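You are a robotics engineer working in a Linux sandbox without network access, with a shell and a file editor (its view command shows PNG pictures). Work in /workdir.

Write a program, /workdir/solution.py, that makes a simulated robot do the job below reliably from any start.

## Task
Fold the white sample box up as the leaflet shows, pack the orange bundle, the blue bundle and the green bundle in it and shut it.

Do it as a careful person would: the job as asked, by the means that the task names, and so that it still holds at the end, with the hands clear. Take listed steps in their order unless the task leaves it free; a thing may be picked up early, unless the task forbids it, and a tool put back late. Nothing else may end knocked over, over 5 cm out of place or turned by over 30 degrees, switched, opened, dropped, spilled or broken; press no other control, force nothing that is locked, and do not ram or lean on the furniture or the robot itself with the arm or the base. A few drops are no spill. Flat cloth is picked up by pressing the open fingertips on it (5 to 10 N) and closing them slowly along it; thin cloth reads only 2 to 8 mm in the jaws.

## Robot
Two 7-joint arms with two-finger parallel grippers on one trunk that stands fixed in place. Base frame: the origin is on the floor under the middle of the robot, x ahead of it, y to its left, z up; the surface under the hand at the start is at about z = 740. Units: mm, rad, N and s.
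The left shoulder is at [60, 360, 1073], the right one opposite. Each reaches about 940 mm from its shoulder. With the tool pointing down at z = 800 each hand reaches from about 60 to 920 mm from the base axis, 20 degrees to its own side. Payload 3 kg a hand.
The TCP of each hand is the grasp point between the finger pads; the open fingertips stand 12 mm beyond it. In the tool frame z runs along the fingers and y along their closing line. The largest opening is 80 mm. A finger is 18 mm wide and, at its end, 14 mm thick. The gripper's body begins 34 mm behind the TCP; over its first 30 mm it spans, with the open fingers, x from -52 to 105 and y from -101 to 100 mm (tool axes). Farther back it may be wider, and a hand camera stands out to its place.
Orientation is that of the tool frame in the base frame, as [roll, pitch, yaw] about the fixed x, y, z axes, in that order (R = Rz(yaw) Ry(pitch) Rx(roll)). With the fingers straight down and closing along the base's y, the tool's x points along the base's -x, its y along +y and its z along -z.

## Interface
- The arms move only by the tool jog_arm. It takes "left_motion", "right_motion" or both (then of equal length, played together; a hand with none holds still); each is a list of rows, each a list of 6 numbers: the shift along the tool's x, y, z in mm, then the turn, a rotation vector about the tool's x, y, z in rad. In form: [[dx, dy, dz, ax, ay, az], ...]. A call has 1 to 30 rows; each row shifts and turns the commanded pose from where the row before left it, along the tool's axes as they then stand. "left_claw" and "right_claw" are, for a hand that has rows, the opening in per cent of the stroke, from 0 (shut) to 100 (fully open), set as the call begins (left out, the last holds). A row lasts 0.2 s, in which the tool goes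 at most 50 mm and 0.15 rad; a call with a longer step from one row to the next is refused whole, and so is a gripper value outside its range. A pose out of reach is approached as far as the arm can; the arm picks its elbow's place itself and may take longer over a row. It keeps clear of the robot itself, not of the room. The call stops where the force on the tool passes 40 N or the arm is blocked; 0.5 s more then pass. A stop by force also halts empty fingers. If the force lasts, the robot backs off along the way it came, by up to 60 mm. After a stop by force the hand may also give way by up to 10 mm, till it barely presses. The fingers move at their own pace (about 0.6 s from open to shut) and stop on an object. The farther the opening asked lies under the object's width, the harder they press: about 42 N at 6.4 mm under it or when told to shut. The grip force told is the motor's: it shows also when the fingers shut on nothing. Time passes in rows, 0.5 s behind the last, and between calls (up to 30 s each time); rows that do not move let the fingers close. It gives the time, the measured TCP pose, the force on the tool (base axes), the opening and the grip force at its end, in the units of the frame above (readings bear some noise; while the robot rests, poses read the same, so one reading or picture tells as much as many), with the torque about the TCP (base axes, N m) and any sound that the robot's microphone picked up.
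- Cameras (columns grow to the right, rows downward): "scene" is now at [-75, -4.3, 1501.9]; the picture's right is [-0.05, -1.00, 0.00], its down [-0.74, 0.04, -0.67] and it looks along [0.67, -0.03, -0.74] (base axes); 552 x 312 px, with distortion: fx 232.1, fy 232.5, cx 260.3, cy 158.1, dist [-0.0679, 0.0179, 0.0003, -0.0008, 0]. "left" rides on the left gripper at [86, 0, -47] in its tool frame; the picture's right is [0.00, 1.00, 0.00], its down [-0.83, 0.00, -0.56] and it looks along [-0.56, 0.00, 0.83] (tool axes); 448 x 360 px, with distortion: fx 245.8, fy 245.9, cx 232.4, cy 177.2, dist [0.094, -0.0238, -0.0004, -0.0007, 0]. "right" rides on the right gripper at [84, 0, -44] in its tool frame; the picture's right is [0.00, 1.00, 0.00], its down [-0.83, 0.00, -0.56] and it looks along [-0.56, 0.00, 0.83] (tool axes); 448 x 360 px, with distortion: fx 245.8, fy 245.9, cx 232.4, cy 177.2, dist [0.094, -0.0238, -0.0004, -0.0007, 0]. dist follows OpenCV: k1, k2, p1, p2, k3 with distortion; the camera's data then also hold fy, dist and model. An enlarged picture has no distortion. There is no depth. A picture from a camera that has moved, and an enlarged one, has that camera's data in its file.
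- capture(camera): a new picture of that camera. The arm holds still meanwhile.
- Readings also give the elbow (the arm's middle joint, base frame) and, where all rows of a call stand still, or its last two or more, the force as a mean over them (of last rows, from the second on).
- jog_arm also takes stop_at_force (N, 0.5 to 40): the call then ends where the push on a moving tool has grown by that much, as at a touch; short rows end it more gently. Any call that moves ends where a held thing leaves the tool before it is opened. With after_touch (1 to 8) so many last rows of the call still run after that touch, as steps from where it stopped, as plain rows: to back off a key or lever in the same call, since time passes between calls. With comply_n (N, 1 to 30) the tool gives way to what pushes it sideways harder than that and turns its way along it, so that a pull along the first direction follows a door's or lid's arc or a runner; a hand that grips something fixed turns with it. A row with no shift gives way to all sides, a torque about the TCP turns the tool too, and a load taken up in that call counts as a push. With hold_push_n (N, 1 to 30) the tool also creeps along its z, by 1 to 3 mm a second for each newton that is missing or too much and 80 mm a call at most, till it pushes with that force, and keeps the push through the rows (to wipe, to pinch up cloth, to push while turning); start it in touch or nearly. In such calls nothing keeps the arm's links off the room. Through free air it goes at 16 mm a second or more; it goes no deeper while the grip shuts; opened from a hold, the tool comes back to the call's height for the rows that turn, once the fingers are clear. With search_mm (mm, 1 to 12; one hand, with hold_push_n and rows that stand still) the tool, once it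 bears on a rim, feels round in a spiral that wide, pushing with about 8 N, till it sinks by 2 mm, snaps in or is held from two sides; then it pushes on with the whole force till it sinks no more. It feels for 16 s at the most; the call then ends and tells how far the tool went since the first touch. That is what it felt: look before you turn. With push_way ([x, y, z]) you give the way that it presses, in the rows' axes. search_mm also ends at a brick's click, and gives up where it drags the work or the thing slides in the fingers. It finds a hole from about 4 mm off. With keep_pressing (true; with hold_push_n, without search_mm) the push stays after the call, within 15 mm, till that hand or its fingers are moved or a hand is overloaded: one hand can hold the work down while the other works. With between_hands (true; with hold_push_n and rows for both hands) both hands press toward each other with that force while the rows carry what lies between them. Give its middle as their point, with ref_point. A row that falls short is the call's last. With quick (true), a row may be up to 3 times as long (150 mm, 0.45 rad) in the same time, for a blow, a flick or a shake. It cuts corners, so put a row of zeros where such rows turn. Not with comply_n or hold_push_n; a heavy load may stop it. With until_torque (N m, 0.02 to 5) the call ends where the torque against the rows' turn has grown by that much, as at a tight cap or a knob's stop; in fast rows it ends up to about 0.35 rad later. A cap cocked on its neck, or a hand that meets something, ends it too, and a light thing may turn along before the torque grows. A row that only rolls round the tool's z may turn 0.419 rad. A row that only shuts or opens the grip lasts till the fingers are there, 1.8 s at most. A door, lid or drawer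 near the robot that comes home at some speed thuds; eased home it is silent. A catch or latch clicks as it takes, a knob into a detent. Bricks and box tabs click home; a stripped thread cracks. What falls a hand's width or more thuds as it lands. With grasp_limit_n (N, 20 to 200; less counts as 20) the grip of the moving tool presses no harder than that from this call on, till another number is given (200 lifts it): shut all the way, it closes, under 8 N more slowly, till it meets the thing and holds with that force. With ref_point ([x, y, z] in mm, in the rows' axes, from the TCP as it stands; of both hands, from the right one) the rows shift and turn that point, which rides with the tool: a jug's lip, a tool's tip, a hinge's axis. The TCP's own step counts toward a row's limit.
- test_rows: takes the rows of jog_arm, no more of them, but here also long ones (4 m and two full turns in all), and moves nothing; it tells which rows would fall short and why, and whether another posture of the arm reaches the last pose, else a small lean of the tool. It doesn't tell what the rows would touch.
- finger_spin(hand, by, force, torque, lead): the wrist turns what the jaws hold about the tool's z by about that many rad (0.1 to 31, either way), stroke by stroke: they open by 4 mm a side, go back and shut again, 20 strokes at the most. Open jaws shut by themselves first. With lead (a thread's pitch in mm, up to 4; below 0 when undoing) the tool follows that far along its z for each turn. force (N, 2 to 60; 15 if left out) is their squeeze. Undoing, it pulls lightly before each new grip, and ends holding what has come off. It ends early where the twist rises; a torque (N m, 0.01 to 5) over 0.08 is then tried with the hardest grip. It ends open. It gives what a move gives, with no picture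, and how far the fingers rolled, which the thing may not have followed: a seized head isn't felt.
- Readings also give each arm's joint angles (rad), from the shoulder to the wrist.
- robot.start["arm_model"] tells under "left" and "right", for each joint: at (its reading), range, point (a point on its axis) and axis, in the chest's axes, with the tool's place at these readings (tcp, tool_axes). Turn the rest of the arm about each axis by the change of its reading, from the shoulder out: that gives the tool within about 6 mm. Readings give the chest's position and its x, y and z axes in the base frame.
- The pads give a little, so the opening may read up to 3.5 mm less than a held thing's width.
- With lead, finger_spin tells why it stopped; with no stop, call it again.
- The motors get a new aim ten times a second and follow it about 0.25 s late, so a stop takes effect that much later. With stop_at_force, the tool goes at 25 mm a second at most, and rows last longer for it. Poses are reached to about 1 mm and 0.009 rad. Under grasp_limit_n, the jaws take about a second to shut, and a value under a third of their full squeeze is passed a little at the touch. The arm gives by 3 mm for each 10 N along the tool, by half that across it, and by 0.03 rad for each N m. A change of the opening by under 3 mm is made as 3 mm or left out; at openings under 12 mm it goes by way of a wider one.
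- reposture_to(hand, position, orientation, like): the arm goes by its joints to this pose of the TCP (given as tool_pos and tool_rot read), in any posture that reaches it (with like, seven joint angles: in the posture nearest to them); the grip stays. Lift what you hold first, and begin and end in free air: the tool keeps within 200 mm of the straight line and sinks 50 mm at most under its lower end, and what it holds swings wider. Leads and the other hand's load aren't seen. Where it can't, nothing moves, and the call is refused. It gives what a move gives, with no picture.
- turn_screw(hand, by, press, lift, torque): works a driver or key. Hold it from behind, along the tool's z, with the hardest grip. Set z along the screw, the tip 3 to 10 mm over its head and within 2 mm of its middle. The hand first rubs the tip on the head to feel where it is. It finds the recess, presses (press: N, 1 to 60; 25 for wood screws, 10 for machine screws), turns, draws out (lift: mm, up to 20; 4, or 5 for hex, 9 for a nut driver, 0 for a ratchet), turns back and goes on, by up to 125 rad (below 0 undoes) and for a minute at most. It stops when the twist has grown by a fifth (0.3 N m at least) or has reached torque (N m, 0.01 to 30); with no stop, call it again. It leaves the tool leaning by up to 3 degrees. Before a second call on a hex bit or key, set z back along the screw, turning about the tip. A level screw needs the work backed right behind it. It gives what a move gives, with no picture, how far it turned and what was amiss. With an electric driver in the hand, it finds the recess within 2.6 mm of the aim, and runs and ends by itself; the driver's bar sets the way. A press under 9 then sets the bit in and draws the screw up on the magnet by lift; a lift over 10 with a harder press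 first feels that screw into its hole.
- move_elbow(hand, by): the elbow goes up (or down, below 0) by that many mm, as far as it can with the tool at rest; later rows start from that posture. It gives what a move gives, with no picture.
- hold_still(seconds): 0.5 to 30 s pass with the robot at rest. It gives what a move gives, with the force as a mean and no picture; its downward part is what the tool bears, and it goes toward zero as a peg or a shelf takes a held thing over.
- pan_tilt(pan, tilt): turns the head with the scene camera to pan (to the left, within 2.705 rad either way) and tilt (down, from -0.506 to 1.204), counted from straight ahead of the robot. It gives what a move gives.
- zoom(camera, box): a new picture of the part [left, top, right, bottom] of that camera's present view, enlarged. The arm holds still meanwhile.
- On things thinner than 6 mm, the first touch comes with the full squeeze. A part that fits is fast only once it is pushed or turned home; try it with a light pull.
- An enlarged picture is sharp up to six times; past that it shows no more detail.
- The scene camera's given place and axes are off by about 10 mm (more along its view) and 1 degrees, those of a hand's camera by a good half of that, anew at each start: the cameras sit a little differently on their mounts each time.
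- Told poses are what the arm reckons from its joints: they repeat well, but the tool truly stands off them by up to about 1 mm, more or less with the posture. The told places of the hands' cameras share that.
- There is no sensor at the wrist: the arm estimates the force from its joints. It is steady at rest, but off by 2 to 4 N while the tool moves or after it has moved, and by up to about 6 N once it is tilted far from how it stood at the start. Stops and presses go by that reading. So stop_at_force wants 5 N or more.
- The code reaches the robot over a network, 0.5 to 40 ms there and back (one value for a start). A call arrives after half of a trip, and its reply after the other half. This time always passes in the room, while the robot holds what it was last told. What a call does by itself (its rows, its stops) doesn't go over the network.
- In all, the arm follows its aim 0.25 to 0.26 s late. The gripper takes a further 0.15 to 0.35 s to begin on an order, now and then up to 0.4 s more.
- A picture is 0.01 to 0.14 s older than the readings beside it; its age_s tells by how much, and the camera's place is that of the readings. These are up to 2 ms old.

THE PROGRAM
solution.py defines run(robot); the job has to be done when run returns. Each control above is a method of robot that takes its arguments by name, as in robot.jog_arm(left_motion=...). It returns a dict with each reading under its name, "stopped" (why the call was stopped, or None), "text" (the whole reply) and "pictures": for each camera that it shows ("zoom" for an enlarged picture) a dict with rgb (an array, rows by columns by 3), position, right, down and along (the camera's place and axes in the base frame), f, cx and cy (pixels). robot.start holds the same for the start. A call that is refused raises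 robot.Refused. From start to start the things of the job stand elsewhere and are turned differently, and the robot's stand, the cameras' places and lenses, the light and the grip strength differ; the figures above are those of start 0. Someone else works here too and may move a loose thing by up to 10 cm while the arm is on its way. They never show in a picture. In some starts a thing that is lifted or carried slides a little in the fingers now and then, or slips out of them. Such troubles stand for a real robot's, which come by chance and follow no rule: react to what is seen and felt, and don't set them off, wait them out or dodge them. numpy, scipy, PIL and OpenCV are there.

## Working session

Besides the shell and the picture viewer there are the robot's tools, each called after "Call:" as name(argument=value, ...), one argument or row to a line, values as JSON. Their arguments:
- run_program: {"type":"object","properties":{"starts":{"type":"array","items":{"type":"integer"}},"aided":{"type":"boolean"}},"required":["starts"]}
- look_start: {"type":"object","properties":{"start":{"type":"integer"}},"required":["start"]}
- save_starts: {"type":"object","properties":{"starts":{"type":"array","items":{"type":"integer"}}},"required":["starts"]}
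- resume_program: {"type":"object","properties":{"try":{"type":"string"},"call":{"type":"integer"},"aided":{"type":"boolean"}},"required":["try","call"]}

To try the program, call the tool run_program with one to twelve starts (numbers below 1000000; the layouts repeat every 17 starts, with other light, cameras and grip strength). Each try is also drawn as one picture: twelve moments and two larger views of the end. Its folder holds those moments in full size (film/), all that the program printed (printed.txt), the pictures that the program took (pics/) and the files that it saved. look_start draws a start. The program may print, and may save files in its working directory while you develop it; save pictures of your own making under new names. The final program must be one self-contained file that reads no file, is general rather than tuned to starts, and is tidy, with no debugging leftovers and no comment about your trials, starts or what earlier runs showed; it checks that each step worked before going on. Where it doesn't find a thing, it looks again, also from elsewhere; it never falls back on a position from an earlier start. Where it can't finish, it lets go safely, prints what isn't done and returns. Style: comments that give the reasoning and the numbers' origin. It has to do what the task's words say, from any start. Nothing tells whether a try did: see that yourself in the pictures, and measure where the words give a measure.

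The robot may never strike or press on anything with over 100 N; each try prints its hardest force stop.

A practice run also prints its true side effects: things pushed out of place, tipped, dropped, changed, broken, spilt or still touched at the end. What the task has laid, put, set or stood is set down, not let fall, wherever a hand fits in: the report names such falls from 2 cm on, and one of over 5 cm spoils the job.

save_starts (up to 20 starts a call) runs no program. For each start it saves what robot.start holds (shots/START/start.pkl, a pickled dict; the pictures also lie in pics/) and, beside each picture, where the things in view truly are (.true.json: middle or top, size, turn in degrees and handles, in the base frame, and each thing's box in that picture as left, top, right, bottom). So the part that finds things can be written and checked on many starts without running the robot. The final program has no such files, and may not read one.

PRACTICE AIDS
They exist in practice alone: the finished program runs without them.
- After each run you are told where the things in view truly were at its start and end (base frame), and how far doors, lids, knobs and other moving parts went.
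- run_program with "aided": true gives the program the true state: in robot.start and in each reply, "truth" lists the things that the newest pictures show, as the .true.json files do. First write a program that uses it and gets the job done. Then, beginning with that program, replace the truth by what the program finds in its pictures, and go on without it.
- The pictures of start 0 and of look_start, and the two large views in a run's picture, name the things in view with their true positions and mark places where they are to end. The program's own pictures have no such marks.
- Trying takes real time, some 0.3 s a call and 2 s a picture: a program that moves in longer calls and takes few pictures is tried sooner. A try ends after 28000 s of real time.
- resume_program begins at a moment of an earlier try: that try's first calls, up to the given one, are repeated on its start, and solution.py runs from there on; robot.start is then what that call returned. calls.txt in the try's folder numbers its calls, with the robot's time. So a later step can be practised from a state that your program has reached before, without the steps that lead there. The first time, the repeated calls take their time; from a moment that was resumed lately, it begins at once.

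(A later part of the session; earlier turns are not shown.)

```bash
cd /workdir && cat src/p2.py
```

```text
def outline_edges(outline, spacing, z=0):
    """Edge samples along a closed outline, clear of its corners.

    A sample is three points: one on the edge, one 1 mm outward and one 1 mm along it.
    """
    corners = np.array([(*corner, z) for corner in outline], float)
    following = np.roll(corners, -1, 0)
    up = np.sign(np.cross(corners, following)[:, 2].sum()) * Z
    edges = []
    for a, b in zip(corners, following):
        length = np.linalg.norm(b - a)
        along = (b - a) / length
        for distance in np.linspace(0, length, int(length / spacing) + 2)[1:-1]:
            point = a + distance * along
            edges.append([point, point + np.cross(along, up), point + along])
    return np.array(edges)


def flat_map():
    """For each square millimetre of the flat blank, the number of its panel (0 outside)."""
    labels = np.zeros((600, 600), np.uint8)
    for number, panel in enumerate(PANELS.values(), 1):
        cv2.fillPoly(labels, [np.int32(np.round(np.array(panel[3]) + 300))], number)
    return labels


FLAT_MAP = flat_map()
RIMS = {name: outline_edges(panel[3], 5) for name, panel in PANELS.items()}

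# The orange frame that is printed on the lid's outside.
PRINT = outline_edges(both_sides([(138, 106), (204, 106)]), 5, -HALF)
# Seen from outside, these panels end at this u against a steep face that lies in the shade.
BROWS = {"wall top": -114.3, "lid": TUCK_U}


def panel_at(points):
    u, v = np.clip(points[:, :2] + 300.5, 0, 599).astype(int).T
    return FLAT_MAP[v, u]


def panel_frames(folds):
    """For each panel, the (rotation, shift) from the flat blank to the folded box."""
    frames = {"floor": (np.eye(3), HALF * Z)}
    for name, (parent, point, axis, _) in PANELS.items():
        if parent:
            rotation, shift = frames[parent]
            fold, point = turn(axis, folds.get(name, 0)), vec(*point, 0)
            frames[name] = rotation @ fold, shift + rotation @ (point - fold @ point)
    return frames


def corners(folds, name):
    rotation, shift = panel_frames(folds)[name]
    return np.array([(*corner, 0) for corner in PANELS[name][3]]) @ rotation.T + shift


def first_hit(frames, eye, points):
    """How far behind each point its sight line first meets card (below 0: in front of it)."""
    distance = np.linalg.norm(points - eye, axis=1)
    nearest = np.full(len(points), np.inf)
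    for number, name in enumerate(PANELS, 1):
        rotation, shift = frames[name]
        start, ways = (eye - shift) @ rotation, (points - eye) @ rotation / distance[:, None]
        slope = np.copysign(np.maximum(np.abs(ways[:, 2]), 1e-6), ways[:, 2])
        reach = (np.copysign(HALF, start[2]) - start[2]) / slope
        met = (panel_at(start + reach[:, None] * ways) == number) & (reach > 0)
        nearest[met] = np.minimum(nearest, reach)[met]
    return nearest - distance


def box_edges(folds, eye, names=PANELS):
    """The edges where white faces end against something darker, as seen from the eye (box frame)."""
    frames = panel_frames(folds)
    edges, brows = [], []
    for name in names:
        rotation, shift = frames[name]
        sight = (eye - shift) @ rotation - RIMS[name][:, 0]
        shows = np.abs(sight[:, 2]) > 0.15 * np.linalg.norm(sight, axis=1)
        face = RIMS[name] + (HALF * np.sign(sight[:, 2:]) * Z)[:, None]
        brow = (np.abs(face[:, 0, 0] - BROWS.get(name, np.inf)) < 0.1) & (sight[:, 2] < 0)
        face[brow] += HALF * X
        edges.append((face @ rotation.T + shift)[shows])
        brows.append(brow[shows])
    edges, brows = np.concatenate(edges), np.concatenate(brows)
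    points, outward = edges[:, 0], edges[:, 1] - edges[:, 0]
    own, near, far = first_hit(frames, eye, np.vstack([points + d * outward for d in (-2.5, 2.5, 6)])).reshape(3, -1)
    # The foot of a wall is lost in its shadow.
    return edges[(own > -2) & (brows | np.isinf(near) & np.isinf(far)) & (points[:, 2] > 2.5)]


def box_cuts(folds, eye, names=PANELS):
    """The brown lines that face the eye: the raised panels' cut edges and the print (box frame)."""
    frames = panel_frames(folds)
    cuts = []
    for name in names:
        rotation, shift = frames[name]
        rim = RIMS[name]
        outward, sight = rim[:, 1] - rim[:, 0], (eye - shift) @ rotation - rim[:, 0]
        beside = rim[:, 0] + 1.5 * outward
        shows = (np.sum(sight * outward, 1) > 0.45 * np.linalg.norm(sight, axis=1)) & (panel_at(beside) == 0)
        cuts.append((np.stack([rim[:, 0], rim[:, 0] + Z, rim[:, 2], beside], 1) @ rotation.T + shift)[shows])
        if name == "lid" and ((eye - shift) @ rotation)[2] < -0.3 * np.linalg.norm(eye):
            cuts.append(PRINT[:, [0, 1, 2, 0]] @ rotation.T + shift)
    cuts = np.concatenate(cuts)
    return cuts[(cuts[:, 0, 2] > 10) & (first_hit(frames, eye, cuts[:, 3]) > -0.5), :3]


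# ---------------------------------------------------------------- pictures

class View:
    """A picture and its camera.  fix corrects the camera's told place: a small turn (rad)
    and a shift, both in the camera's own axes."""

    def __init__(self, picture, fix=np.zeros(6)):
        self.rgb = np.asarray(picture["rgb"], np.float32)
        # The weakest of the three colours tells white card from wood, mat and print alike.
        self.white = cv2.GaussianBlur(self.rgb.min(2), (0, 0), 0.6)
        self.brown = cv2.GaussianBlur(np.log((self.rgb[..., 0] + 15) / (self.rgb[..., 2] + 15)), (0, 0), 0.7)
        self.told_axes = np.array([picture["right"], picture["down"], picture["along"]], float)
        self.told_eye = np.array(picture["position"], float)
        self.focal = vec(picture["f"], picture.get("fy", picture["f"]))
        self.centre = vec(picture["cx"], picture["cy"])
        self.lens = np.array(picture.get("dist", np.zeros(5)), float)
        self.correct(fix)

    def correct(self, fix):
        self.axes = Rotation.from_rotvec(fix[:3]).as_matrix() @ self.told_axes
        self.eye = self.told_eye + fix[3:] @ self.told_axes

    def eye_in(self, pose):
        return (self.eye - vec(pose[0], pose[1], TABLE)) @ turn(Z, pose[2])

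    def project(self, points):
        ray = (points - self.eye) @ self.axes.T
        depth = np.maximum(ray[..., 2], 1)
        x, y = np.clip(ray[..., 0] / depth, -1.6, 1.6), np.clip(ray[..., 1] / depth, -1.6, 1.6)
        k1, k2, p1, p2, k3 = self.lens
        r2 = x * x + y * y
        radial = 1 + r2 * (k1 + r2 * (k2 + r2 * k3))
        bent = np.stack([x * radial + 2 * p1 * x * y + p2 * (r2 + 2 * x * x),
                         y * radial + 2 * p2 * x * y + p1 * (r2 + 2 * y * y)], -1)
        return bent * self.focal + self.centre

    def shows(self, pixels):
        return np.all((pixels >= 1) & (pixels <= vec(*self.white.shape[::-1]) - 2), -1)

    def sample(self, image, pixels):
        pixels = pixels.astype(np.float32)
        return cv2.remap(image, pixels[..., 0], pixels[..., 1], cv2.INTER_LINEAR,
                         borderMode=cv2.BORDER_REPLICATE)

    def from_above(self, image, xs, ys, z=0):
        """The image laid flat on a level plane, rows along x and columns along y."""
        pixels = self.project(np.stack(np.broadcast_arrays(xs[:, None], ys, TABLE + z), -1))
        return self.sample(image, pixels), self.shows(pixels)

    def peaks(self, edges, window, image, spread, response):
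        """Where, within window px across each edge, the response to the image's profile is
        greatest.  Gives the pixels found, the edges' normals in the picture and the responses."""
        pixels, normals = edge_normals(self.project(edges))
        offsets = np.arange(-window - 0.5, window + 0.6, 0.5)
        along = (normals[:, ::-1] * [-1, 1])[:, None]

        def profile(shift):
            lines = pixels[:, None] + (offsets + shift)[:, None] * normals[:, None]
            return np.mean([self.sample(image, lines + d * along) for d in range(-spread, spread + 1)], 0)

        if not len(edges):
            return pixels, normals, np.zeros(0)
        strength, height = response(profile)
        rows, best = np.arange(len(edges)), strength[:, 1:-1].argmax(1) + 1
        before, peak, after = (strength[rows, best + k] for k in (-1, 0, 1))
        fine = np.clip((after - before) / np.maximum(4 * peak - 2 * before - 2 * after, 1e-4), -1, 1)
        found = pixels + (offsets[best] + 0.5 * fine)[:, None] * normals
        return found, normals, height[rows, best] * self.shows(found)

    def steps(self, edges, window, image=None):
        """Drops from bright to dark.  A true edge loses 45 % of its brightness within 2 px,
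        which counts as 1; grain and creases lose a tenth."""
        def response(profile):
            inside, outside = profile(-1), profile(1)
            return inside - outside, (inside - outside) / (inside + 10) / 0.45

        return self.peaks(edges, window, self.white if image is None else image, 1, response)

    def ridges(self, cuts, window):
        """Brown lines.  A cut edge is a sixth browner than what lies beside it, which counts as 1."""
        def response(profile):
            beside = 2 + 2 * self.focal[0] / np.linalg.norm(cuts[0, 0] - self.eye)
            middle, flanks = profile(0), np.array([profile(-beside), profile(beside)])
            return middle - flanks.mean(0), (middle - flanks.max(0)) * 6

        # Averaged over a whole wave of the corrugation.
        return self.peaks(cuts, window, self.brown, 3, response)


def edge_normals(edges):
    """Points and outward unit normals of edge samples that were brought into a plane."""
    along = edges[:, 2, :2] - edges[:, 0, :2]
    normals = along[:, ::-1] * [1, -1] / (np.linalg.norm(along, axis=1)[:, None] + 1e-9)
    return edges[:, 0, :2], normals * np.sign(np.sum(normals * (edges[:, 1] - edges[:, 0])[:, :2], 1))[:, None]


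# From this response on, a step or a ridge is taken as seen.
CLEAR = 0.35


def search(view, image, edges, centre, reach, yaws, step=4):
    """The poses near centre at which the edges best meet drops in the image, best first."""
    span, margin = int(reach / step), int(np.abs(edges).max() * 2 / step) + 2
    grid = step * np.arange(-span - margin, span + margin + 1)
    top, shown = view.from_above(cv2.GaussianBlur(image, (0, 0), 0.7), centre[0] + grid, centre[1] + grid)
    slope_x, slope_y = np.gradient(cv2.GaussianBlur(np.log(top + 15), (0, 0), 1.1))
    # Clipping makes the score count edges met instead of favouring a few harsh ones.
    drops = [np.clip(-slope_x * cos(a) - slope_y * sin(a), -0.05, 0.1) * shown for a in np.arange(0, 360, 15)]
    results = []
    for yaw in yaws:
        rays = place((*centre[:2], yaw), edges) - view.eye
        points, normals = edge_normals(view.eye + rays * (TABLE - view.eye[2]) / rays[..., 2:])
        cells = np.clip(np.round((points - centre[:2]) / step).astype(int) + margin, 0, 2 * margin)
        ways = np.round(np.degrees(np.arctan2(normals[:, 1], normals[:, 0])) / 15).astype(int) % 24
        score = sum(drops[way][i:i + 2 * span + 1, j:j + 2 * span + 1] for (i, j), way in zip(cells, ways))
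        i, j = np.unravel_index(score.argmax(), score.shape)
        results.append((score[i, j], vec(centre[0] + step * (i - span), centre[1] + step * (j - span), yaw)))
    return [pose for _, pose in sorted(results, key=lambda result: -result[0])]


def fit_pose(view, edges, pose, windows=(5, 3, 2, 2), image=None, cuts=np.zeros((0, 3, 3))):
    """Refine a pose on the picture; also gives the share of edges and cuts that agree."""
    start, points = np.array(pose, float), np.concatenate([edges[:, 0], cuts[:, 0]])
    for window in windows:
        found, normals, height = map(np.concatenate, zip(view.steps(place(pose, edges), window, image),
                                                         view.ridges(place(pose, cuts), window)))
        # Shaded faces give weak steps that are easily mistaken, so strong ones count more.
        weights = (height > CLEAR) * np.clip(height, 0, 1) ** 1.5

        def misses(guess):
            return np.sum((view.project(place(guess, points)) - found) * normals, 1)

        def costs(guess):
            # The slight pull toward the start keeps what the picture doesn't show.
            return np.r_[weights * np.arctan(misses(guess) * 3 / window), 0.03 * (guess - start)]

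        pose = least_squares(costs, pose).x
    return pose, np.mean((height > CLEAR) & (np.abs(misses(pose)) < 0.6 * windows[-1]))


def fit_box(view, folds, pose, windows=(5, 3, 2, 2), unsure=()):
    """Refine the box's pose on all its panels but the unsure ones."""
    eye, names = view.eye_in(pose), [name for name in PANELS if name not in unsure]
    return fit_pose(view, box_edges(folds, eye, names), pose, windows, cuts=box_cuts(folds, eye, names))


def find_box(view, folds, centre, reach, yaws, windows=(5, 3, 2, 2)):
    """The box's pose near centre and the share of its outline that the picture confirms."""
    results = []
    for yaw_group in np.array_split(yaws, 1 + len(yaws) // 16):
        edges = box_edges(folds, view.eye_in((*centre[:2], yaw_group.mean())))
        pose = search(view, view.white, edges[::3], centre, reach, yaw_group)[0]
        results.append(fit_box(view, folds, pose, windows))
    return max(results, key=lambda result: result[1])


def calibrate(shots, pose):
    """Find the flat blank's true pose and every camera's fix from (camera, view) pairs.

    The cameras are told wrong by some 10 mm, but the arms' own poses are good.  A hand
    camera's error turns with the hand while the blank stays, so pictures from several sides
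    tell the two apart; the blank in turn is the target that sets the scene camera right.
    Also gives the share of edges that agree in the worst picture.
    """
    cameras = sorted({camera for camera, _ in shots})
    told_error = vec(0.015, 0.015, 0.015, 8, 8, 8)
    seen_at = [find_box(view, {}, pose, 60, pose[2] + np.arange(-4.0, 4.1, 2))[0] for _, view in shots]
    guess = np.r_[pose, np.zeros(7 * len(cameras))]

    def misses(guess):
        for (camera, view), (points, found, normals) in zip(shots, matches):
            own = guess[3:].reshape(-1, 7)[cameras.index(camera)]
            view.correct(own[:6] * told_error)
            # The last number of a camera is how far, in px, white bleeds past its edge.
            yield np.sum((view.project(place(guess[:3], points)) - found) * normals, 1) + 0.3 * own[6]

    for window in (6, 4, 2, 2):
        matches, counts = [], []
        for (_, view), seen in zip(shots, seen_at):
            edges = box_edges({}, view.eye_in(seen))
            found, normals, height = view.steps(place(seen, edges), window)
            clear = height > CLEAR
            matches.append((edges[clear, 0], found[clear], normals[clear]))
            counts.append(max(50, view.shows(found).sum()))
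        guess = least_squares(lambda guess: np.concatenate([*misses(guess), guess[3:]]), guess,
                              loss="soft_l1" if window == 6 else "cauchy", f_scale=window / 4).x
        agree = min(np.sum(np.abs(miss) < 1.2) / count for miss, count in zip(misses(guess), counts))
        seen_at = [guess[:3]] * len(shots)
    return guess[:3], dict(zip(cameras, guess[3:].reshape(-1, 7)[:, :6] * told_error)), agree


def fit_folds(view, pose, folds, *choices):
    """Measure fold angles by trying them; a choice is (names, angles), and each of its
    angles is either one for all the names or one for each.

    Gives the folds that fit best and how clearly those panels' edges show there (0 to 1).
    """
    names = [name for group, _ in choices for name in group]
    results = []
    for angles in itertools.product(*(angles for _, angles in choices)):
        tried = dict(folds)
        for (group, _), angle in zip(choices, angles):
            tried.update(zip(group, np.broadcast_to(angle, len(group)).tolist()))
        seen = np.r_[view.steps(place(pose, box_edges(tried, view.eye_in(pose), names)), 0)[2],
                     view.ridges(place(pose, box_cuts(tried, view.eye_in(pose), names)), 0)[2]]
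        clearness = np.clip(seen, -0.3, 1).sum() / (len(seen) + 4)
        results.append((tried, clearness))
    return max(results, key=lambda result: result[1])


def rectangle(u0, u1, half_width):
    return both_sides([(u0, half_width), (u1, half_width)])


def inward(edges):
    """The same edges for a shape that is darker than what lies round it."""
    return np.stack([edges[:, 0], 2 * edges[:, 0] - edges[:, 1], edges[:, 2]], 1)


# The top of a bundle, measured on rectified pictures: white, with two coloured fields that
# the paper band parts.
FIELDS = np.concatenate([outline_edges(rectangle(*ends, 18.8), 4, BUNDLE[2])
                         for ends in ((-91, -44.5), (-14.5, 103.5))])
BUNDLE_RIM = outline_edges(rectangle(-111, 111, 22), 4, BUNDLE[2])


def balanced(view, white):
    """The picture's three colours without the camera's cast; white is the card's colour."""
    return cv2.split(cv2.GaussianBlur(view.rgb, (0, 0), 0.7) * np.float32(white.mean() / white) + 8)


def colourfulness(view, colour, white):
    """An image that is bright where the picture has a bundle's colour."""
    red, green, blue = balanced(view, white)
    ratio = {"orange": np.minimum(red / green, green / blue),
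             "blue": blue / np.maximum(red, green),
             "green": green / np.maximum(red, blue)}[colour]
    return 100 * np.clip(ratio, 1, 2) ** 2


def fit_bundle(view, image, pose, lie=np.zeros(6)):
    """Refine a bundle's pose on its colour, then on its white border; gives the share of edges
    that agree, too.  lie is how it is raised and tipped besides."""
    fields, rim = (place(lie, edges) - TABLE * Z for edges in (FIELDS, BUNDLE_RIM))
    pose, coloured = fit_pose(view, fields, pose, (4, 2), image)
    pose, bordered = fit_pose(view, np.concatenate([inward(fields), rim]), pose, (2, 1.5))
    return pose, np.sqrt(coloured * bordered)


def find_bundle(view, colour, white, centre, reach, yaws, height=0, slope=0):
    """The pose of a bundle that lies at this height and slope, and its fit."""
    image, lie = colourfulness(view, colour, white), lying((0, 0), 0, height, slope)
    poses = search(view, image, place(lie, FIELDS[::2]) - TABLE * Z, centre, reach, yaws, 3)[:4]
    pose, share = max((fit_bundle(view, image, pose, lie) for pose in poses), key=lambda result: result[1])
    return lying(pose, pose[2], height, slope), share


def find_bundle_astray(view, colour, white, centre):
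    """The whole pose of a bundle that may have come down on something, and its fit.  From as
    close as a hand's camera, its size and shape tell how it lies."""
    # Level on the card, on other bundles or across the walls, or leaning with one end down.
    lies = [(height, 0) for height in (3, 25, 50)] + [(3 + 111 * abs(sin(slope)), slope) for slope in (-24, -12, 12, 24)]
    results = []
    for lie in lies:
        pose, _ = find_bundle(view, colour, white, centre, 110, np.arange(0.0, 360, 4), *lie)
        for _ in range(2):
            pose, share = fit_bundle(view, colourfulness(view, colour, white), pose)
        results.append((pose, share))
    return max(results, key=lambda result: result[1])


# The work mat is this deep, and the table's front edge lies this far before it.
MAT_DEPTH, MAT_MARGIN = 460, 32


def find_mat(view, white, centre):
    """The pose of the middle of the mat's front edge and its half width, or None.

    The robot faces its table squarely.  The mat is what lies round centre as far as the
    first strips of bare wood.
    """
    red, green, blue = balanced(view, white)
    orange = cv2.dilate(np.uint8(red > 1.55 * green), np.ones((5, 5), np.uint8))
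    wood = np.float32((red > 1.1 * green) & (red > 1.4 * blue) & (orange == 0))
    outward = np.arange(100.0, 480, 2)

    def first_wood(start, way, half_width):
        across = np.arange(-half_width, half_width, 5.0)[:, None] * np.cross(Z, way)
        share = view.sample(wood, view.project(vec(*start, TABLE) + outward[:, None, None] * way + across)).mean(1)
        onset = np.r_[0, 0, share[4:] - share[:-4], 0, 0] > 0.2
        return outward[onset.argmax()] + 2 if onset.any() else np.nan

    front = centre[0] - first_wood(centre[:2], -X, 300)
    left, right = (first_wood((front + MAT_DEPTH / 2, centre[1]), way, 200) for way in (Y, -Y))
    return None if np.isnan(left + right) else (vec(front, centre[1] + (left - right) / 2, 0), (left + right) / 2)
```

```bash
cd /workdir && cat src/p3.py src/dev.py; cat drop.py sm.sh lg.sh lb.sh o2.py
```

```text
# ---------------------------------------------------------------- the arms

NAME = {1: "left", -1: "right"}
# Fingers straight down and closing along y, with the hand's camera toward the robot.
DOWN = np.diag([-1.0, 1, -1])
# The fingertips stand this far beyond the TCP; a finger is this thick at its end.
TIP, FINGER = 12, 13.5
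# Where a hand waits: out of the scene camera's sight of the mat.  The joints (the same for
# both, as the arms are mirrored) put the elbow outward, since the forearms meet otherwise.
HOME, HOME_JOINTS = vec(500, 420, 1000), [-1.88, 0.88, 1.85, 2.44, -0.91, 1.22, -1.04]
# With the tool upright a hand gets 797 mm from the axis of its shoulder.
SHOULDER, REACH = vec(60, 360), 780


def across(hand, lean=0, tilt=0):
    """Tool axes with the jaws closing along x and the camera on the hand's own side.

    lean tips the hand back toward the robot, tilt out to its own side.
    """
    return turn(Y, -lean) @ turn(X, -hand * tilt) @ turn(Z, -90 * hand) @ DOWN


def on_finger(hand, ahead, up=0):
    """For a hand held across, the point ahead of the jaws' middle and up from the tips."""
    return vec(0, hand * ahead, TIP - up)


def side_of(point):
    return 1 if point[1] > 0 else -1


def wrist(hand, pose):
    """Of the two ways round to grip a long thing at pose, the yaw that the wrist has room for."""
    return wrap(pose[2] + 45 * hand, 180) - 45 * hand


def shifted(pose, by):
    return pose[0] + by, pose[1]


def reaches(hand, points):
    return np.linalg.norm(points[..., :2] - SHOULDER * [1, hand], axis=-1) < REACH


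def shortfall(reply):
    """What a reply says of poses that were missed by more than the arm gives anyway."""
    text = " ".join(f"{key}: {reply[key]}" for key in reply if "out of reach" in key)
    misses = re.findall(r"short by ([\d.]+) mm and ([\d.]+) rad", text)
    return "" if misses and all(float(mm) < 3 and float(rad) < 0.1 for mm, rad in misses) else text


class Arms:
    """Moves the tools through poses, each a (position, axes) of the TCP in the base frame."""

    def __init__(self, robot):
        self.robot, self.reply, self.heard = robot, robot.start, ""
        self.aim = {hand: self.pose(hand) for hand in NAME}

    def call(self, control, **arguments):
        try:
            reply = getattr(self.robot, control)(**arguments)
        except self.robot.Refused as refusal:
            raise Trouble(f"{control} was refused: {refusal}") from refusal
        if "left_tool_pos" in reply:
            self.reply = reply
        self.heard += reply.get("heard") or ""
        return reply

    def reading(self, hand, what):
        return np.array(self.reply[f"{NAME[hand]}_{what}"], float)

    def pose(self, hand):
        return self.reading(hand, "tool_pos"), Rotation.from_euler("xyz", self.reading(hand, "tool_rot")).as_matrix()

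    def lag(self, hand):
        """How far the tool is from its aim; the arm gives, so this also tells of a contact."""
        return self.pose(hand)[0] - self.aim[hand][0]

    def take_aim(self, hand):
        """After a stop, the robot's aim is where the tool would be without its load: the arm
        gives 0.3 mm a newton along the tool and half that across it."""
        position, axes = self.pose(hand)
        self.aim[hand] = position - axes @ (vec(0.15, 0.15, 0.3) * (self.reading(hand, "wrist_force") @ axes)), axes

    def wait(self, seconds):
        self.call("hold_still", seconds=seconds)

    def move(self, paths, jaws=None, step=30, swing=8, still=0, carrying=False, **options):
        """Take each hand through its list of poses, by at most step mm and swing degrees a row.

        jaws gives openings in mm, still adds rows at rest.  Tells whether a touch that was
        asked for ended the move; any other stop or a pose not reached is trouble.
        """
        rows = self.rows(paths, step, swing, still)
        claws = {f"{NAME[hand]}_claw": opening / 0.8 for hand, opening in (jaws or {}).items()}
        while rows:
            motions = {f"{NAME[hand]}_motion": [] for hand in paths}
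            for row in rows[:30]:
                for hand, (position, axes) in row.items():
                    last_position, last_axes = self.aim[hand]
                    spin = Rotation.from_matrix(last_axes.T @ axes).as_rotvec()
                    motions[f"{NAME[hand]}_motion"].append(np.r_[(position - last_position) @ last_axes, spin].tolist())
                    self.aim[hand] = position, axes
            reply = self.call("jog_arm", **motions, **claws, **options)
            stop = reply["stopped"] or shortfall(reply)
            if not stop:
                rows, claws = rows[30:], {}
                continue
            for hand in paths:
                self.take_aim(hand)
            if "held thing" in stop and not carrying:
                # Card that only lay between the jaws has come clear of them; go on.
                rest = rows[min(int(re.search(r"row (\d+)", stop)[1]), len(rows) - 1):]
                rows, claws = self.rows({hand: [row[hand] for row in rest] for hand in paths}, step, swing, 0), {}
            elif "stop_at_force" in options and "as much as was asked" in stop:
                return True
            else:
                raise Trouble(stop)
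        return False

    def rows(self, paths, step, swing, still):
        """The poses between, one {hand: pose} a row; the hands pass their poses together."""
        rows, here = [], {hand: self.aim[hand] for hand in paths}
        for index in range(max(map(len, paths.values()))):
            goal = {hand: path[min(index, len(path) - 1)] for hand, path in paths.items()}
            shift = {hand: goal[hand][0] - here[hand][0] for hand in paths}
            spin = {hand: Rotation.from_matrix(here[hand][1].T @ goal[hand][1]).as_rotvec() for hand in paths}
            count = int(max(max(np.linalg.norm(shift[hand]) / step, np.degrees(np.linalg.norm(spin[hand])) / swing)
                            for hand in paths) - 1e-6) + 1
            rows += [{hand: (here[hand][0] + share * shift[hand],
                             here[hand][1] @ Rotation.from_rotvec(share * spin[hand]).as_matrix()) for hand in paths}
                     for share in np.arange(1, count + 1) / count]
            here = goal
        return rows + [here] * still

    def fly(self, paths, jaws=None, **options):
        """A quick move through free air, put right if the robot's aim has drifted from ours."""
        self.move(paths, jaws, step=48, **options)
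        adrift = [hand for hand in paths if np.linalg.norm(self.lag(hand)) > 2
                  or np.abs(self.pose(hand)[1] - self.aim[hand][1]).max() > 0.015]
        if adrift:
            self.aim.update({hand: self.pose(hand) for hand in adrift})
            self.move({hand: paths[hand][-1:] for hand in adrift}, **options)

    def grip(self, hand, opening, **options):
        """Work the jaws on the spot and give the opening that they come to."""
        try:
            self.move({hand: [self.aim[hand]]}, {hand: opening}, still=4, **options)
        except Trouble:
            # The jolt of the jaws meeting a thing can stop a call; a lasting load stops it again.
            self.move({hand: [self.aim[hand]]}, {hand: opening}, still=4, **options)
        return float(self.reading(hand, "opening"))

    def back_off(self, hand, by):
        """Leave a contact.  A press or a hold moves the robot's aim, so ours is taken anew."""
        self.aim[hand] = self.pose(hand)
        self.move({hand: [shifted(self.aim[hand], by)]}, still=1)
        self.aim[hand] = self.pose(hand)

    def let_go(self):
        """From any state, free the fingers and draw them out the way they point."""
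        for hand in NAME:
            self.aim[hand] = self.pose(hand)
            if self.aim[hand][0][2] < TABLE + 230:
                with contextlib.suppress(Trouble):
                    # Empty shut jaws stay shut, lest they push the card beside them.
                    if self.reading(hand, "opening") > 1:
                        self.grip(hand, min(80, self.reading(hand, "opening") + 16), grasp_limit_n=200)
                    self.back_off(hand, -70 * self.aim[hand][1][:, 2])
                    self.back_off(hand, 60 * Z)

    def home(self):
        goals = {hand: (HOME * [1, hand, 1], across(hand)) for hand in NAME}
        with contextlib.suppress(Trouble):
            self.fly({hand: [goal] for hand, goal in goals.items()})
        for hand, (position, axes) in goals.items():
            if np.abs(self.reading(hand, "joint angles") - HOME_JOINTS).max() > 0.2:
                self.call("reposture_to", hand=NAME[hand], position=position.tolist(), like=HOME_JOINTS,
                          orientation=Rotation.from_matrix(axes).as_euler("xyz").tolist())
                self.aim[hand] = self.pose(hand)


# ---------------------------------------------------------------- room on the table

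# A patch is (u from, u to, v from, v to).  A claim is a pose with patches in its frame.
BUNDLE_POINTS = np.array([(u, v, 0) for u in np.linspace(-111, 111, 13) for v in (-22, 22)])
GRIP_POINTS = np.array([(u, v, 0) for u in (-12, 12) for v in (-42, -30, 30, 42)])
BODY_POINTS = np.array([(u, v, 0) for u in (-25, 25) for v in (-101, 0, 101)])
BUNDLE_PATCH, GRIP_PATCH = (-111, 111, -22, 22), (-12, 12, -42, 42)
# The folded tray; the same with room for a finger's thick root between it and a bundle;
# and all that may stand up, with the ears at their widest.
TRAY_PATCH, TRAY_ROOM, RAISED_PATCH = (-63, 61, -128, 128), (-63, 61, -158, 158), (-120, 275, -160, 160)


def footprint(folds, height=0):
    """The patches that those of the box's panels cover which reach above that height."""
    return [(u.min(), u.max(), v.min(), v.max())
            for u, v, z in (corners(folds, name).T for name in PANELS) if z.max() > height]


def finger_patch(side, u, edge):
    """What the shut fingers take up when they come down beside a flap's edge."""
    return (u - 11, u + 11, *sorted((side * edge, side * (edge + 6 + 2 * FINGER))))


def gap(points, claims):
    """The least distance from each set of points (the last axis but one) to the claims."""
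    least = np.inf
    for pose, patches in claims:
        local = (points[..., :2] - pose[:2]) @ turn(Z, pose[2])[:2, :2]
        for u0, u1, v0, v1 in patches:
            beyond = np.maximum(np.maximum(vec(u0, v0) - local, local - vec(u1, v1)), 0)
            least = np.minimum(least, np.hypot(beyond[..., 0], beyond[..., 1]).min(-1))
    return least


def slide_path(start, goal):
    """Box poses from start to goal, with the turn made about its middle, where it needs least room."""
    first = vec(*place(start, MIDDLE)[:2], start[2])
    last = vec(*place(goal, MIDDLE)[:2], start[2] + wrap(goal[2] - start[2]))
    stops = [first, last]
    if abs(last[2] - first[2]) > 45:
        # A long turn is made on the spot and further forward, which leaves the mat's back
        # corners to the bundles.
        stops[1:1] = [vec(last[0] - 45, last[1], yaw) for yaw in (first[2], last[2])]
    stages = np.concatenate([np.linspace(a, b, 4 + int(abs(b[2] - a[2]) / 8)) for a, b in zip(stops, stops[1:])])
    return [stage - turn(Z, stage[2]) @ MIDDLE for stage in stages]


# ---- development trace (not part of the final program)
import sys, pickle, traceback
np.set_printoptions(precision=1,suppress=True,linewidth=200)
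_lf=open('log.txt','w')
def LOG(*a): print(*a,file=_lf,flush=True)
def print(*a,_p=print,**k):
    _p(*a,**k)
    if 'file' not in k: LOG('PRINT',*a)
_SH={'right front ear':'RF','right back ear':'RB','left front ear':'LF','left back ear':'LB','right side':'RS','left side':'LS','front wall':'FW','wall top':'WT','inner wall':'IW','back wall':'BW','lid':'LID','lid flap':'TK','right lid wing':'RW','left lid wing':'LW'}
_pk=open('states.pkl','wb'); _LIM=np.array([[-2.862,2.862],[-1.728,1.728],[-2.862,2.862],[0.105,3.037],[-2.862,2.862],[-0.576,3.124],[-3.648,2.077]])
_T={}; _N=[0]; _J=[None]; _BASE=0
def _where():
    st=[f for f in traceback.extract_stack()[:-2] if f.name not in('go','fly','move','call','grip','back_off','wait','attempt','run','<lambda>','action','done','_w','_call','<listcomp>','<module>') and 'solution' in f.filename]
    return '%s:%d'%(st[-1].name,st[-1].lineno) if st else '?'
def _call(self,control,_o=Arms.call,**kw):
    r=_o(self,control,**kw); _N[0]+=1; ch=[]
    for t in r.get('truth') or []:
        n=t['name']
        if n=='white sample box': k,v='box',(*map(int,t['centre'][:2]),int(t['yaw']+90),t['tilt'])
        elif n[17:] in _SH and 'now' in t: k,v=_SH[n[17:]],round(t['now'],1)
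        elif n.endswith('bundle') and 'goal' not in n: k,v=n[:2],(*map(int,t['centre']),int(t['yaw']),t['tilt'])
        else: continue
        if k not in _T or (abs(_T[k]-v)>.45 if not isinstance(v,tuple) else _T[k]!=v): _T[k]=v; ch.append('%s=%s'%(k,str(v).replace(' ','')))
    if control in('capture','zoom'):
        j=_J[0]; pic=dict(list(r['pictures'].values())[0] if control=='capture' else r['pictures']['zoom']); pic['rgb']=np.array(pic['rgb'],np.uint8)
        if j is not None and r.get('truth'): pickle.dump(dict(call=_N[0],pic=pic,T=dict(_T),where=[f.name for f in traceback.extract_stack() if 'solution' in f.filename],folds=dict(j.folds),box=j.box,fix=j.fix,white=j.white,bundles=dict(j.bundles),cam=kw['camera']),_pk); _pk.flush()
        if not ch: return r
    s=''
    for h in NAME:
        if NAME[h]+'_motion' in kw: s+=' %s F%s d%s o%.1f'%(NAME[h][0],self.reading(h,'wrist_force').round().astype(int),self.lag(h),self.reading(h,'opening'))
        q=self.reading(h,'joint angles'); m=np.minimum(q-_LIM[:,0],_LIM[:,1]-q)
        if NAME[h]+'_motion' in kw and m.min()<.15: s+=' LIM%d:%.2f'%(m.argmin()+1,m.min())
    LOG('#%d t%.0f %s%s'%(_N[0],self.reply['time_s'],_where(),s if control=='jog_arm' else ' '+control),*ch,*(['STOP',r['stopped'][:140]] if r.get('stopped') else []),*(['HEARD',r['heard']] if r.get('heard') else []),*['SHORT '+k[:5]+r[k] for k in r if 'out of reach' in k])
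    return r
Arms.call=_call
def _trace(name,fmt):
    o=globals()[name]
    def _w(*a,**k):
        r=o(*a,**k); LOG('  SEE',_where(),name,fmt(r,a)); return r
    globals()[name]=_w
_trace('calibrate',lambda r,a:'%s %.2f'%(r[0],r[2]))
_trace('find_mat',lambda r,a:r)
_fb=find_bundle
def find_bundle(*a):
    r=_fb(*a)
    if sys._getframe(1).f_code.co_name!='find_bundle_astray': LOG('  SEE',_where(),'find_bundle %s %s %.2f'%(a[1],r[0][:3],r[1]))
    return r
_trace('find_bundle_astray',lambda r,a:'%s %s fit=%.2f'%(a[1],*r))
def _wi(self,*a,_o=Job.way_in):
    r=_o(self,*a); LOG('  way_in',a,r); return r
Job.way_in=_wi
_K={('ear',-1,-1):'RF',('ear',-1,1):'RB',('ear',1,-1):'LF',('ear',1,1):'LB',('side',-1):'RS',('side',1):'LS','front wall':'FW','back wall':'BW','lid':'LID','tuck':'TK',('wing',-1):'RW',('wing',1):'LW'}
_trace('fit_folds',lambda r,a:'%s %.2f'%(' '.join('%s %s(%s)'%(_K[g[0]],float(r[0][g[0]]),_T.get(_K[g[0]])) for g,_ in a[3:]),r[1]))
def _rf(self,*a,_o=Eyes.refind_box):
    r=_o(self,*a); t=_T.get('box'); e=wrap(r[0]-vec(*t[:3])-[.5,.5*np.sign(t[1]),0]) if t else r[0]
    LOG('  SEE',sys._getframe(1).f_code.co_name,'box %s %.2f'%r,'err',e,'BAD' if t and np.abs(e).max()>2.2 else 'ok'); return r
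Eyes.refind_box=_rf
def _init(self,robot,_o=Eyes.__init__): _o(self,robot); _J[0]=self
Eyes.__init__=_init
def _mark(name):
    o=getattr(Job,name)
    def _w(self,*a,**k):
        LOG('STAGE',name,'call',_N[0],'STATE',repr({k:(v.round(2).tolist() if isinstance(v,np.ndarray) else {q:np.round(w,5).tolist() for q,w in v.items()} if isinstance(v,dict) else float(v) if isinstance(v,np.floating) else v) for k,v in vars(self).items() if k not in('arms','scene')}))
        return o(self,*a,**k)
    setattr(Job,name,_w)
for _n in('fold_sides','fold_ears','fold_front','fold_lid_flaps','pack','shut'): _mark(_n)
def resume(robot,state,call):
    j=Job(robot); _N[0]=call
    for k,v in state.items(): setattr(j,k,np.array(v) if k in('box','mat','white') else {q:np.r_[w,0,0,0][:6] if k=='bundles' else np.array(w) if k!='folds' else w for q,w in v.items()} if isinstance(v,dict) else v)
    j.scene=j.picture('scene'); return j
og=Job.go; cur=[None]
def go(s,hand,*poses,**o):
    if o.get('step')==40 and o.get('carrying') and FR.get(cur[0]):
        f=FR.pop(cur[0]); a,b=poses
        mid=(a[0]+f*(b[0]-a[0]),a[1]@Rotation.from_rotvec(f*Rotation.from_matrix(a[1].T@b[1]).as_rotvec()).as_matrix())
        og(s,hand,a,mid,**o); s.arms.grip(hand,70,grasp_limit_n=200); raise Trouble('induced %s'%f)
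    return og(s,hand,*poses,**o)
Job.go=go
for i,c in enumerate(COLOURS):
    cur[0]=c; self.pack_one(c,3+16*i)
# sh sm.sh run-prefix : what is out of the ordinary in each try
for d in /workdir/runs/$1*; do echo "== ${d##*/} $(grep '^#' $d/log.txt | tail -1 | cut -d' ' -f1,2)"
grep "PRINT\|STOP\|BAD\|SHORT\|calibrate\b.* 0\.[0-7]\|fit_folds.* \(0\.[0-3].\|-0...\)$" $d/log.txt | grep -v "roll_front.*\(held thing\|SHORT\)\|packed and shut" | sed 's/  */ /g; s/; the commanded pose.*//; s/(the readings.*//' | cut -c1-${2:-190} | head -${3:-14}; done
# sh lg.sh run [from-pattern] [width] : compact log
d=$(ls -d /workdir/runs/$1 /workdir/runs/$1_* 2>/dev/null | tail -1)
sed -n "/${2:-.}/,\$p" $d/log.txt | grep -v "SEE.*find_bundle.* \(0\.[6-9]\|1\.\).*\|SEE.* box .* ok$\| home:[0-9]* .*o[0-9.]*$" | sed 's/STATE.*//; s/  */ /g' | cut -c1-${3:-170}
d=$(ls -d /workdir/runs/$1 /workdir/runs/$1_* 2>/dev/null | tail -1)
grep -v "home:\|let_go\|box .* ok$\|hand_picture" $d/log.txt | sed -n "/${2:-.}/,\$p" | sed 's/  */ /g; s/; the commanded.*//; s/ F\[[^]]*\]//; s/STATE.*//' | cut -c1-140 | grep -v "look_at_bundles.*find_bundle .* \(0\.[5-9]\|1\.\)\|bundle_near.* 0\.[6-9].$" | grep "=\|SEE\|way_in\|PRINT\|STOP"
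"""offline check of a body file (b.py) at several box places"""
import sys
exec(open('off.py').read().split('def sim(')[0])
for x,y in [eval(a) for a in sys.argv[1:]] or [(526,-50),(526,0.1),(526,-120),(526,120)]:
    st=pickle.load(open('shots/7/start.pkl','rb')); f=F(st); j=self=O(f); j.box=vec(x,y,0); j.mat=vec(424,-72,0); j.mat_half=310; j.arms.home(); f.reset(); LOG=lambda *a:0
    exec(open('b.py').read()); print(x,y,f.report())
```

```bash
cd /workdir && ls runs | tail -12 && sh lg.sh 060 . 200 | head -70
```

```text
052_start7
053_start7
054_start10
054_start11
054_start7
054_start9
055_start10
056_start10
057_start9
058_start9
059_start9
060_start9
#410 t639 picture:778 capture box=(527,-11,0,0) or=(529,-11,751,-89,0) bl=(528,-11,767,91,0) gr=(529,-12,783,-90,0) RS=90.6 LS=91.4
STAGE shut call 410 
#412 t642 raise_lid:1457 l F[ 0 1 -2] d[ 1.1 -0.2 0. ] o32.4 r F[ 0 0 -1] d[0.3 0.6 0.5] o80.0 RW=98.1 WT=81.1 TK=46.1 IW=98.0 FW=89.5 LID=0.0 LB=69.9 RB=86.3 BW=0.0 LW=95.2
#413 t644 hold_down:966 l F[-1 1 8] d[ 1.7 -0.3 2.2] o32.4 LIM7:0.12
#414 t646 hold_down:968 l F[-2 3 18] d[ 1.8 -0.3 2. ] o32.4 LIM7:0.11
#416 t648 raise_lid:1461 r F[0 0 1] d[-0.2 0.7 0.6] o80.0
#417 t650 raise_lid:1462 r F[0 0 2] d[0.1 0.8 1.9] o2.7 TK=89.1
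#418 t656 raise_lid:1463 r F[ 7 -4 2] d[2.3 0. 1. ] o2.7 box=(537,-12,0,19) or=(535,-12,771,-89,19) bl=(500,-13,775,90,27) gr=(495,-13,790,-90,27) LS=88.7 TK=21.3 WT=82.0 IW=97.2 FW=90.5 LID=90.0 LB=7
#419 t657 raise_lid:1463 r F[ 6 -6 2] d[ 1.2 -0.1 0.5] o2.7 box=(537,-12,-1,19) or=(536,-12,771,-89,19) bl=(501,-13,774,90,28) gr=(496,-13,790,-90,28) TK=19.1 WT=83.8 RW=101.2 IW=95.4 LB=125.9 LID=89.
#420 t658 raise_lid:1464 l F[ 0 1 -3] d[ 3. 0.9 -7.2] o32.4 box=(499,-10,-1,14) or=(498,-10,765,-90,14) bl=(465,-9,769,89,38) gr=(460,-10,786,-91,38) RW=98.1 TK=35.8 LB=86.8 LW=95.2 FW=89.5 LID=83.3 R
#421 t662 raise_lid:1465 l F[0 2 0] d[ 0.5 -0.5 0.5] o62.4 box=(498,-10,-1,14) or=(507,-9,767,-92,14) bl=(466,-8,766,88,39) gr=(461,-8,782,-91,39) RB=86.4 BW=15.9 LB=86.0
#422 t665 raise_lid:1466 r F[-2 -2 -2] d[-0.5 0.9 -1. ] o3.1 box=(428,-16,0,84) or=(418,-14,646,-90,84) bl=(402,-14,620,90,130) gr=(379,-15,621,-90,130) TK=114.0 LID=-12.2 BW=-10.3
#423 t668 tuck_in:1485 l F[ 0 1 -1] d[-0.2 -0.4 1. ] o62.4 box=(430,-16,0,85) or=(420,-14,646,-90,85) bl=(404,-14,619,90,131) gr=(381,-15,621,-90,131) LID=-13.7 BW=-9.6
#424 t669 tuck_in:1486 l F[0 2 0] d[0.3 0.9 0.6] o62.4 or=(420,-14,645,-90,85) bl=(404,-14,619,90,132) gr=(381,-15,620,-90,132)
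#425 t671 tuck_in:1487 r F[-4 -3 -2] d[-1.6 0.8 -1.5] o36.7 box=(427,-61,5,88) or=(412,-55,578,-85,90) bl=(378,-60,564,95,168) gr=(364,-39,8,-101,0) TK=55.1 LID=-18.8 BW=-5.5 IW=94.9 HEARD thud
#426 t672 tuck_in:1488 r F[ 0 -3 0] d[2.1 0.1 0.7] o35.9 box=(655,-301,-15,49) or=(456,-220,10,-73,180) bl=(284,-184,23,86,15) HEARD thud
#427 t675 tuck_in:1489 r F[-1 0 0] d[ 0.4 -0.1 -0.6] o0.0 box=(713,-347,-29,0) or=(457,-219,8,-74,180) bl=(268,-183,8,87,0)
#428 t678 tuck_in:1492 r F[-1 0 0] d[ 0.5 -0.2 -0.2] o0.0
#429 t679 tuck_in:1494 l F[ 0 1 -1] d[ 0.8 -0. 0.9] o62.4 r F[2 0 0] d[ 0.7 0.5 -0.3] o0.0
#430 t680 tuck_in:1494 l F[ 2 2 -1] d[0.5 0.3 0.6] o62.4 r F[ 2 -2 2] d[ 0.5 0. -0.6] o0.0
#431 t681 tuck_in:1494 l F[ 0 2 -1] d[0.2 0.1 0.9] o62.4 r F[1 0 1] d[ 0.6 -0. -0.3] o0.0
#432 t682 tuck_in:1494 l F[ 1 1 -2] d[0.3 0.6 0.6] o62.4 r F[0 0 0] d[ 0.8 0.4 -0.6] o0.0
#433 t683 tuck_in:1495 l F[ 1 1 -1] d[0.2 0.3 0.6] o62.4
#434 t685 tuck_in:1496 r F[ 0 -1 -2] d[-0. -0.2 -0.8] o0.0
#435 t686 tuck_in:1497 l F[ 1 1 -1] d[0. 0.4 0.5] o62.4
#436 t690 tuck_in:1498 hold_still
#437 t692 tuck_in:1499 l F[ 1 0 -2] d[-0.6 1.1 0.6] o62.4
#438 t693 press_lid:1506 r F[0 0 1] d[-0.1 0.1 -0.2] o0.0
#439 t695 press_lid:1508 r F[0 1 1] d[ 0.4 -0.4 -0.6] o0.0
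#440 t704 press_lid:1509 hold_still
#441 t705 press_lid:1510 r F[ 1 1 -2] d[ 0.4 0.2 -1. ] o0.0
#442 t706 press_lid:1511 r F[1 0 0] d[ 0.4 -0.5 0.6] o0.0
 SEE look_at_box box [452.8 102.7 0.1] 0.32 err [99.3 90.2 29.1] BAD
 SEE look_at_box box [452.8 204.6 360.1] 0.59 err [ 99.3 -167.9 29.1] BAD
 SEE shut:1559 fit_folds LID 89.0(-18.8) 0.23
 SEE measure:891 fit_folds BW 88.0(-5.5) TK 48.0(55.1) LW 96.0(95.2) 0.17
 SEE measure:891 fit_folds BW 88.0(-5.5) TK 56.0(55.1) LW 96.0(95.2) 0.18
#451 t716 hand_picture:795 l F[ 1 0 -1] d[0.3 0.5 0.1] o80.0
 SEE measure:891 fit_folds BW 33.0(-5.5) TK 48.0(55.1) LW 96.0(95.2) 0.10
 SEE measure:891 fit_folds BW 88.0(-5.5) TK 56.0(55.1) LW 96.0(95.2) 0.08
#454 t723 hand_picture:795 r F[2 1 0] d[-1.7 0.9 -1.5] o80.0
#455 t724 hand_picture:795 r F[-1 0 -1] d[ 0.5 -0.6 0.6] o80.0
 SEE measure:891 fit_folds BW 88.0(-5.5) TK 56.0(55.1) LW 96.0(95.2) 0.08
 SEE measure:891 fit_folds BW 84.0(-5.5) TK 56.0(55.1) LW 96.0(95.2) 0.09
```

```bash
cd /workdir && sh lg.sh 054_start9 "STAGE shut" 220 | head -70; cat x.py b.py
```

```text
STAGE shut call 366 
#368 t566 raise_lid:1386 l F[ 1 1 -2] d[0.7 1.2 0.1] o31.6 LIM7:0.14 r F[1 1 0] d[-0.4 1.6 0.7] o79.6
#369 t569 hold_down:925 l F[0 2 5] d[0.4 0.3 1.6] o31.6 LIM7:0.08
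#370 t570 hold_down:927 l F[-1 5 20] d[0.4 0.3 1.3] o31.6 LIM7:0.06
#372 t571 raise_lid:1390 r F[-1 1 2] d[0.8 1.6 1.1] o79.6
#373 t573 raise_lid:1391 r F[ 0 -2 5] d[0.1 1. 2.8] o2.7 TK=89.1
#374 t580 raise_lid:1392 r F[2 0 6] d[-0.9 1.2 1.9] o2.7 box=(528,-11,0,0) or=(532,-11,751,-90,0) TK=45.0 LID=11.3 LB=89.4 BW=85.1
#375 t581 raise_lid:1392 r F[0 0 9] d[-1.7 1.3 2. ] o2.7 TK=43.9 LID=16.1 LB=90.0
#376 t582 raise_lid:1393 l F[ 0 1 -3] d[ 0.2 0. -6.7] o31.6 LIM7:0.14
#377 t586 raise_lid:1394 l F[ 0 1 -2] d[-0.2 0.4 1.5] o61.6 box=(527,-11,0,0) RB=89.9 BW=90.3
#378 t589 raise_lid:1395 r F[-2 -1 5] d[-0.8 1.2 1.4] o2.7 bl=(530,-10,767,90,0) TK=36.8 LID=54.9 RB=89.4 BW=86.2
#379 t592 tuck_in:1414 l F[2 0 0] d[0.8 0.4 1.8] o61.6 box=(528,-12,0,0) or=(532,-12,751,-90,0) bl=(531,-11,767,90,0) gr=(530,-12,783,-90,0) LID=56.1 BW=85.3 TK=36.3 LB=89.4
#380 t592 tuck_in:1414 l F[2 0 2] d[0.7 0.9 1.2] o61.2
#381 t594 tuck_in:1415 l F[ 6 1 12] d[3.1 1.3 5.4] o63.2 or=(533,-12,751,-90,0) BW=86.6 TK=34.2
#382 t596 tuck_in:1416 r F[ 1 -2 1] d[-4.3 0. -1.9] o35.9 or=(532,-12,751,-90,0) LID=55.4 BW=90.5 LB=90.1 TK=38.8
#383 t598 tuck_in:1417 r F[ 0 -2 0] d[4.8 0.5 2.5] o35.9 bl=(530,-11,767,90,0) gr=(529,-12,783,-90,0) RB=90.1
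#384 t601 tuck_in:1418 r F[ 1 -1 1] d[-0.9 0.1 -0.9] o0.0 box=(527,-12,0,0) gr=(529,-12,783,-89,0) LID=56.0
#385 t604 tuck_in:1420 r F[-5 -1 3] d[-1.2 0.8 0.3] o0.0 TK=94.9 LID=62.4 BW=86.3 LB=89.4
#386 t604 tuck_in:1422 l F[ 6 1 -2] d[ 1.5 1.4 -0.3] o62.4 r F[-4 -1 4] d[-1.1 0.7 0.3] o0.0 or=(532,-11,751,-90,0) TK=96.6 LID=66.8
#387 t605 tuck_in:1422 l F[5 2 0] d[ 1.4 1.5 -0.2] o62.0 r F[-4 0 2] d[-1.2 0.6 -0.1] o0.0 box=(527,-12,1,0) or=(531,-11,751,-90,0) LID=71.1
#388 t606 tuck_in:1422 l F[ 6 3 -1] d[ 1.2 1.3 -0.4] o62.0 r F[-3 0 4] d[-0.9 0.6 0.3] o0.0 or=(531,-11,751,-89,0) TK=95.6 LID=74.0
#389 t607 tuck_in:1422 l F[ 4 3 -1] d[ 0.8 1. -0.1] o62.0 r F[-2 0 4] d[-0.1 0.2 0.1] o0.0 box=(526,-12,1,0) or=(531,-12,751,-89,0) bl=(529,-11,767,91,0) gr=(528,-12,783,-89,0) TK=95.1 LID=76.9
#390 t608 tuck_in:1423 l F[6 1 6] d[2. 1. 3.4] o61.2 TK=96.0 BW=87.0
#391 t610 tuck_in:1424 r F[ 1 -1 -2] d[-0.5 -0.4 -0.8] o0.0 LID=78.8 BW=88.1 TK=96.5 RB=89.5
#392 t611 tuck_in:1425 l F[3 1 1] d[-0.1 0.8 -0.1] o61.6 or=(530,-12,751,-89,0) LID=88.2 TK=90.9
#393 t615 tuck_in:1426 hold_still LID=88.7 BW=87.4 TK=90.4
#394 t618 tuck_in:1427 l F[ 0 1 -1] d[-0.1 -0.8 -0.4] o61.6
#395 t619 press_lid:1434 r F[0 2 1] d[-0.2 0.1 -0.7] o0.0
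#396 t621 press_lid:1436 r F[-1 0 3] d[-0.4 0.4 -0.3] o0.0 LID=91.6 TK=88.1 RW=97.5
#397 t630 press_lid:1437 hold_still
#398 t631 press_lid:1438 r F[ 0 -1 -1] d[-0.5 0.5 -1. ] o0.0
#399 t632 press_lid:1439 r F[ 1 0 -2] d[0.3 0.2 0.5] o0.0
 SEE shut:1488 fit_folds LID 92.0(91.6) 0.93
PRINT The box is folded, packed and shut.
def run(robot):
    j=self=resume(robot,{'fix': {'left': [0.00918, -0.00102, 0.0012, 5.52055, 5.64397, 0.93422], 'right': [0.00346, -0.00165, -0.00258, -2.93393, -1.43192, 2.1626], 'scene': [-0.00922, -0.00768, -0.00322, 3.88539, -3.70633, -2.74158]}, 'box': [527.38, -9.97, -0.18], 'mat': [475.14, 26.54, 0.0], 'mat_half': 310.0, 'white': [201.3000030517578, 206.9499969482422, 202.6699981689453], 'folds': {('side', -1): 90, ('ear', -1, 1): 88, ('ear', -1, -1): 90, ('side', 1): 90, ('ear', 1, 1): 86, ('ear', 1, -1): 90, 'front wall': 90, 'wall top': 82, 'inner wall': 98, ('wing', 1): 96.0, ('wing', -1): 97.5, 'tuck': 50}, 'bundles': {'orange': [608.0392, 222.05034, 6.05046], 'blue': [686.94945, -255.45558, 8.2602], 'green': [674.93905, 309.24709, 357.28439]}, 'lies': {'orange': [0, 0], 'blue': [0, 0], 'green': [0, 0]}, 'packed': []},409)
    try:
        self.packed=list(COLOURS); self.shut()
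    except Trouble as t: print('STOPPED',t); j.arms.let_go()
self.packed=list(COLOURS); self.shut()
```

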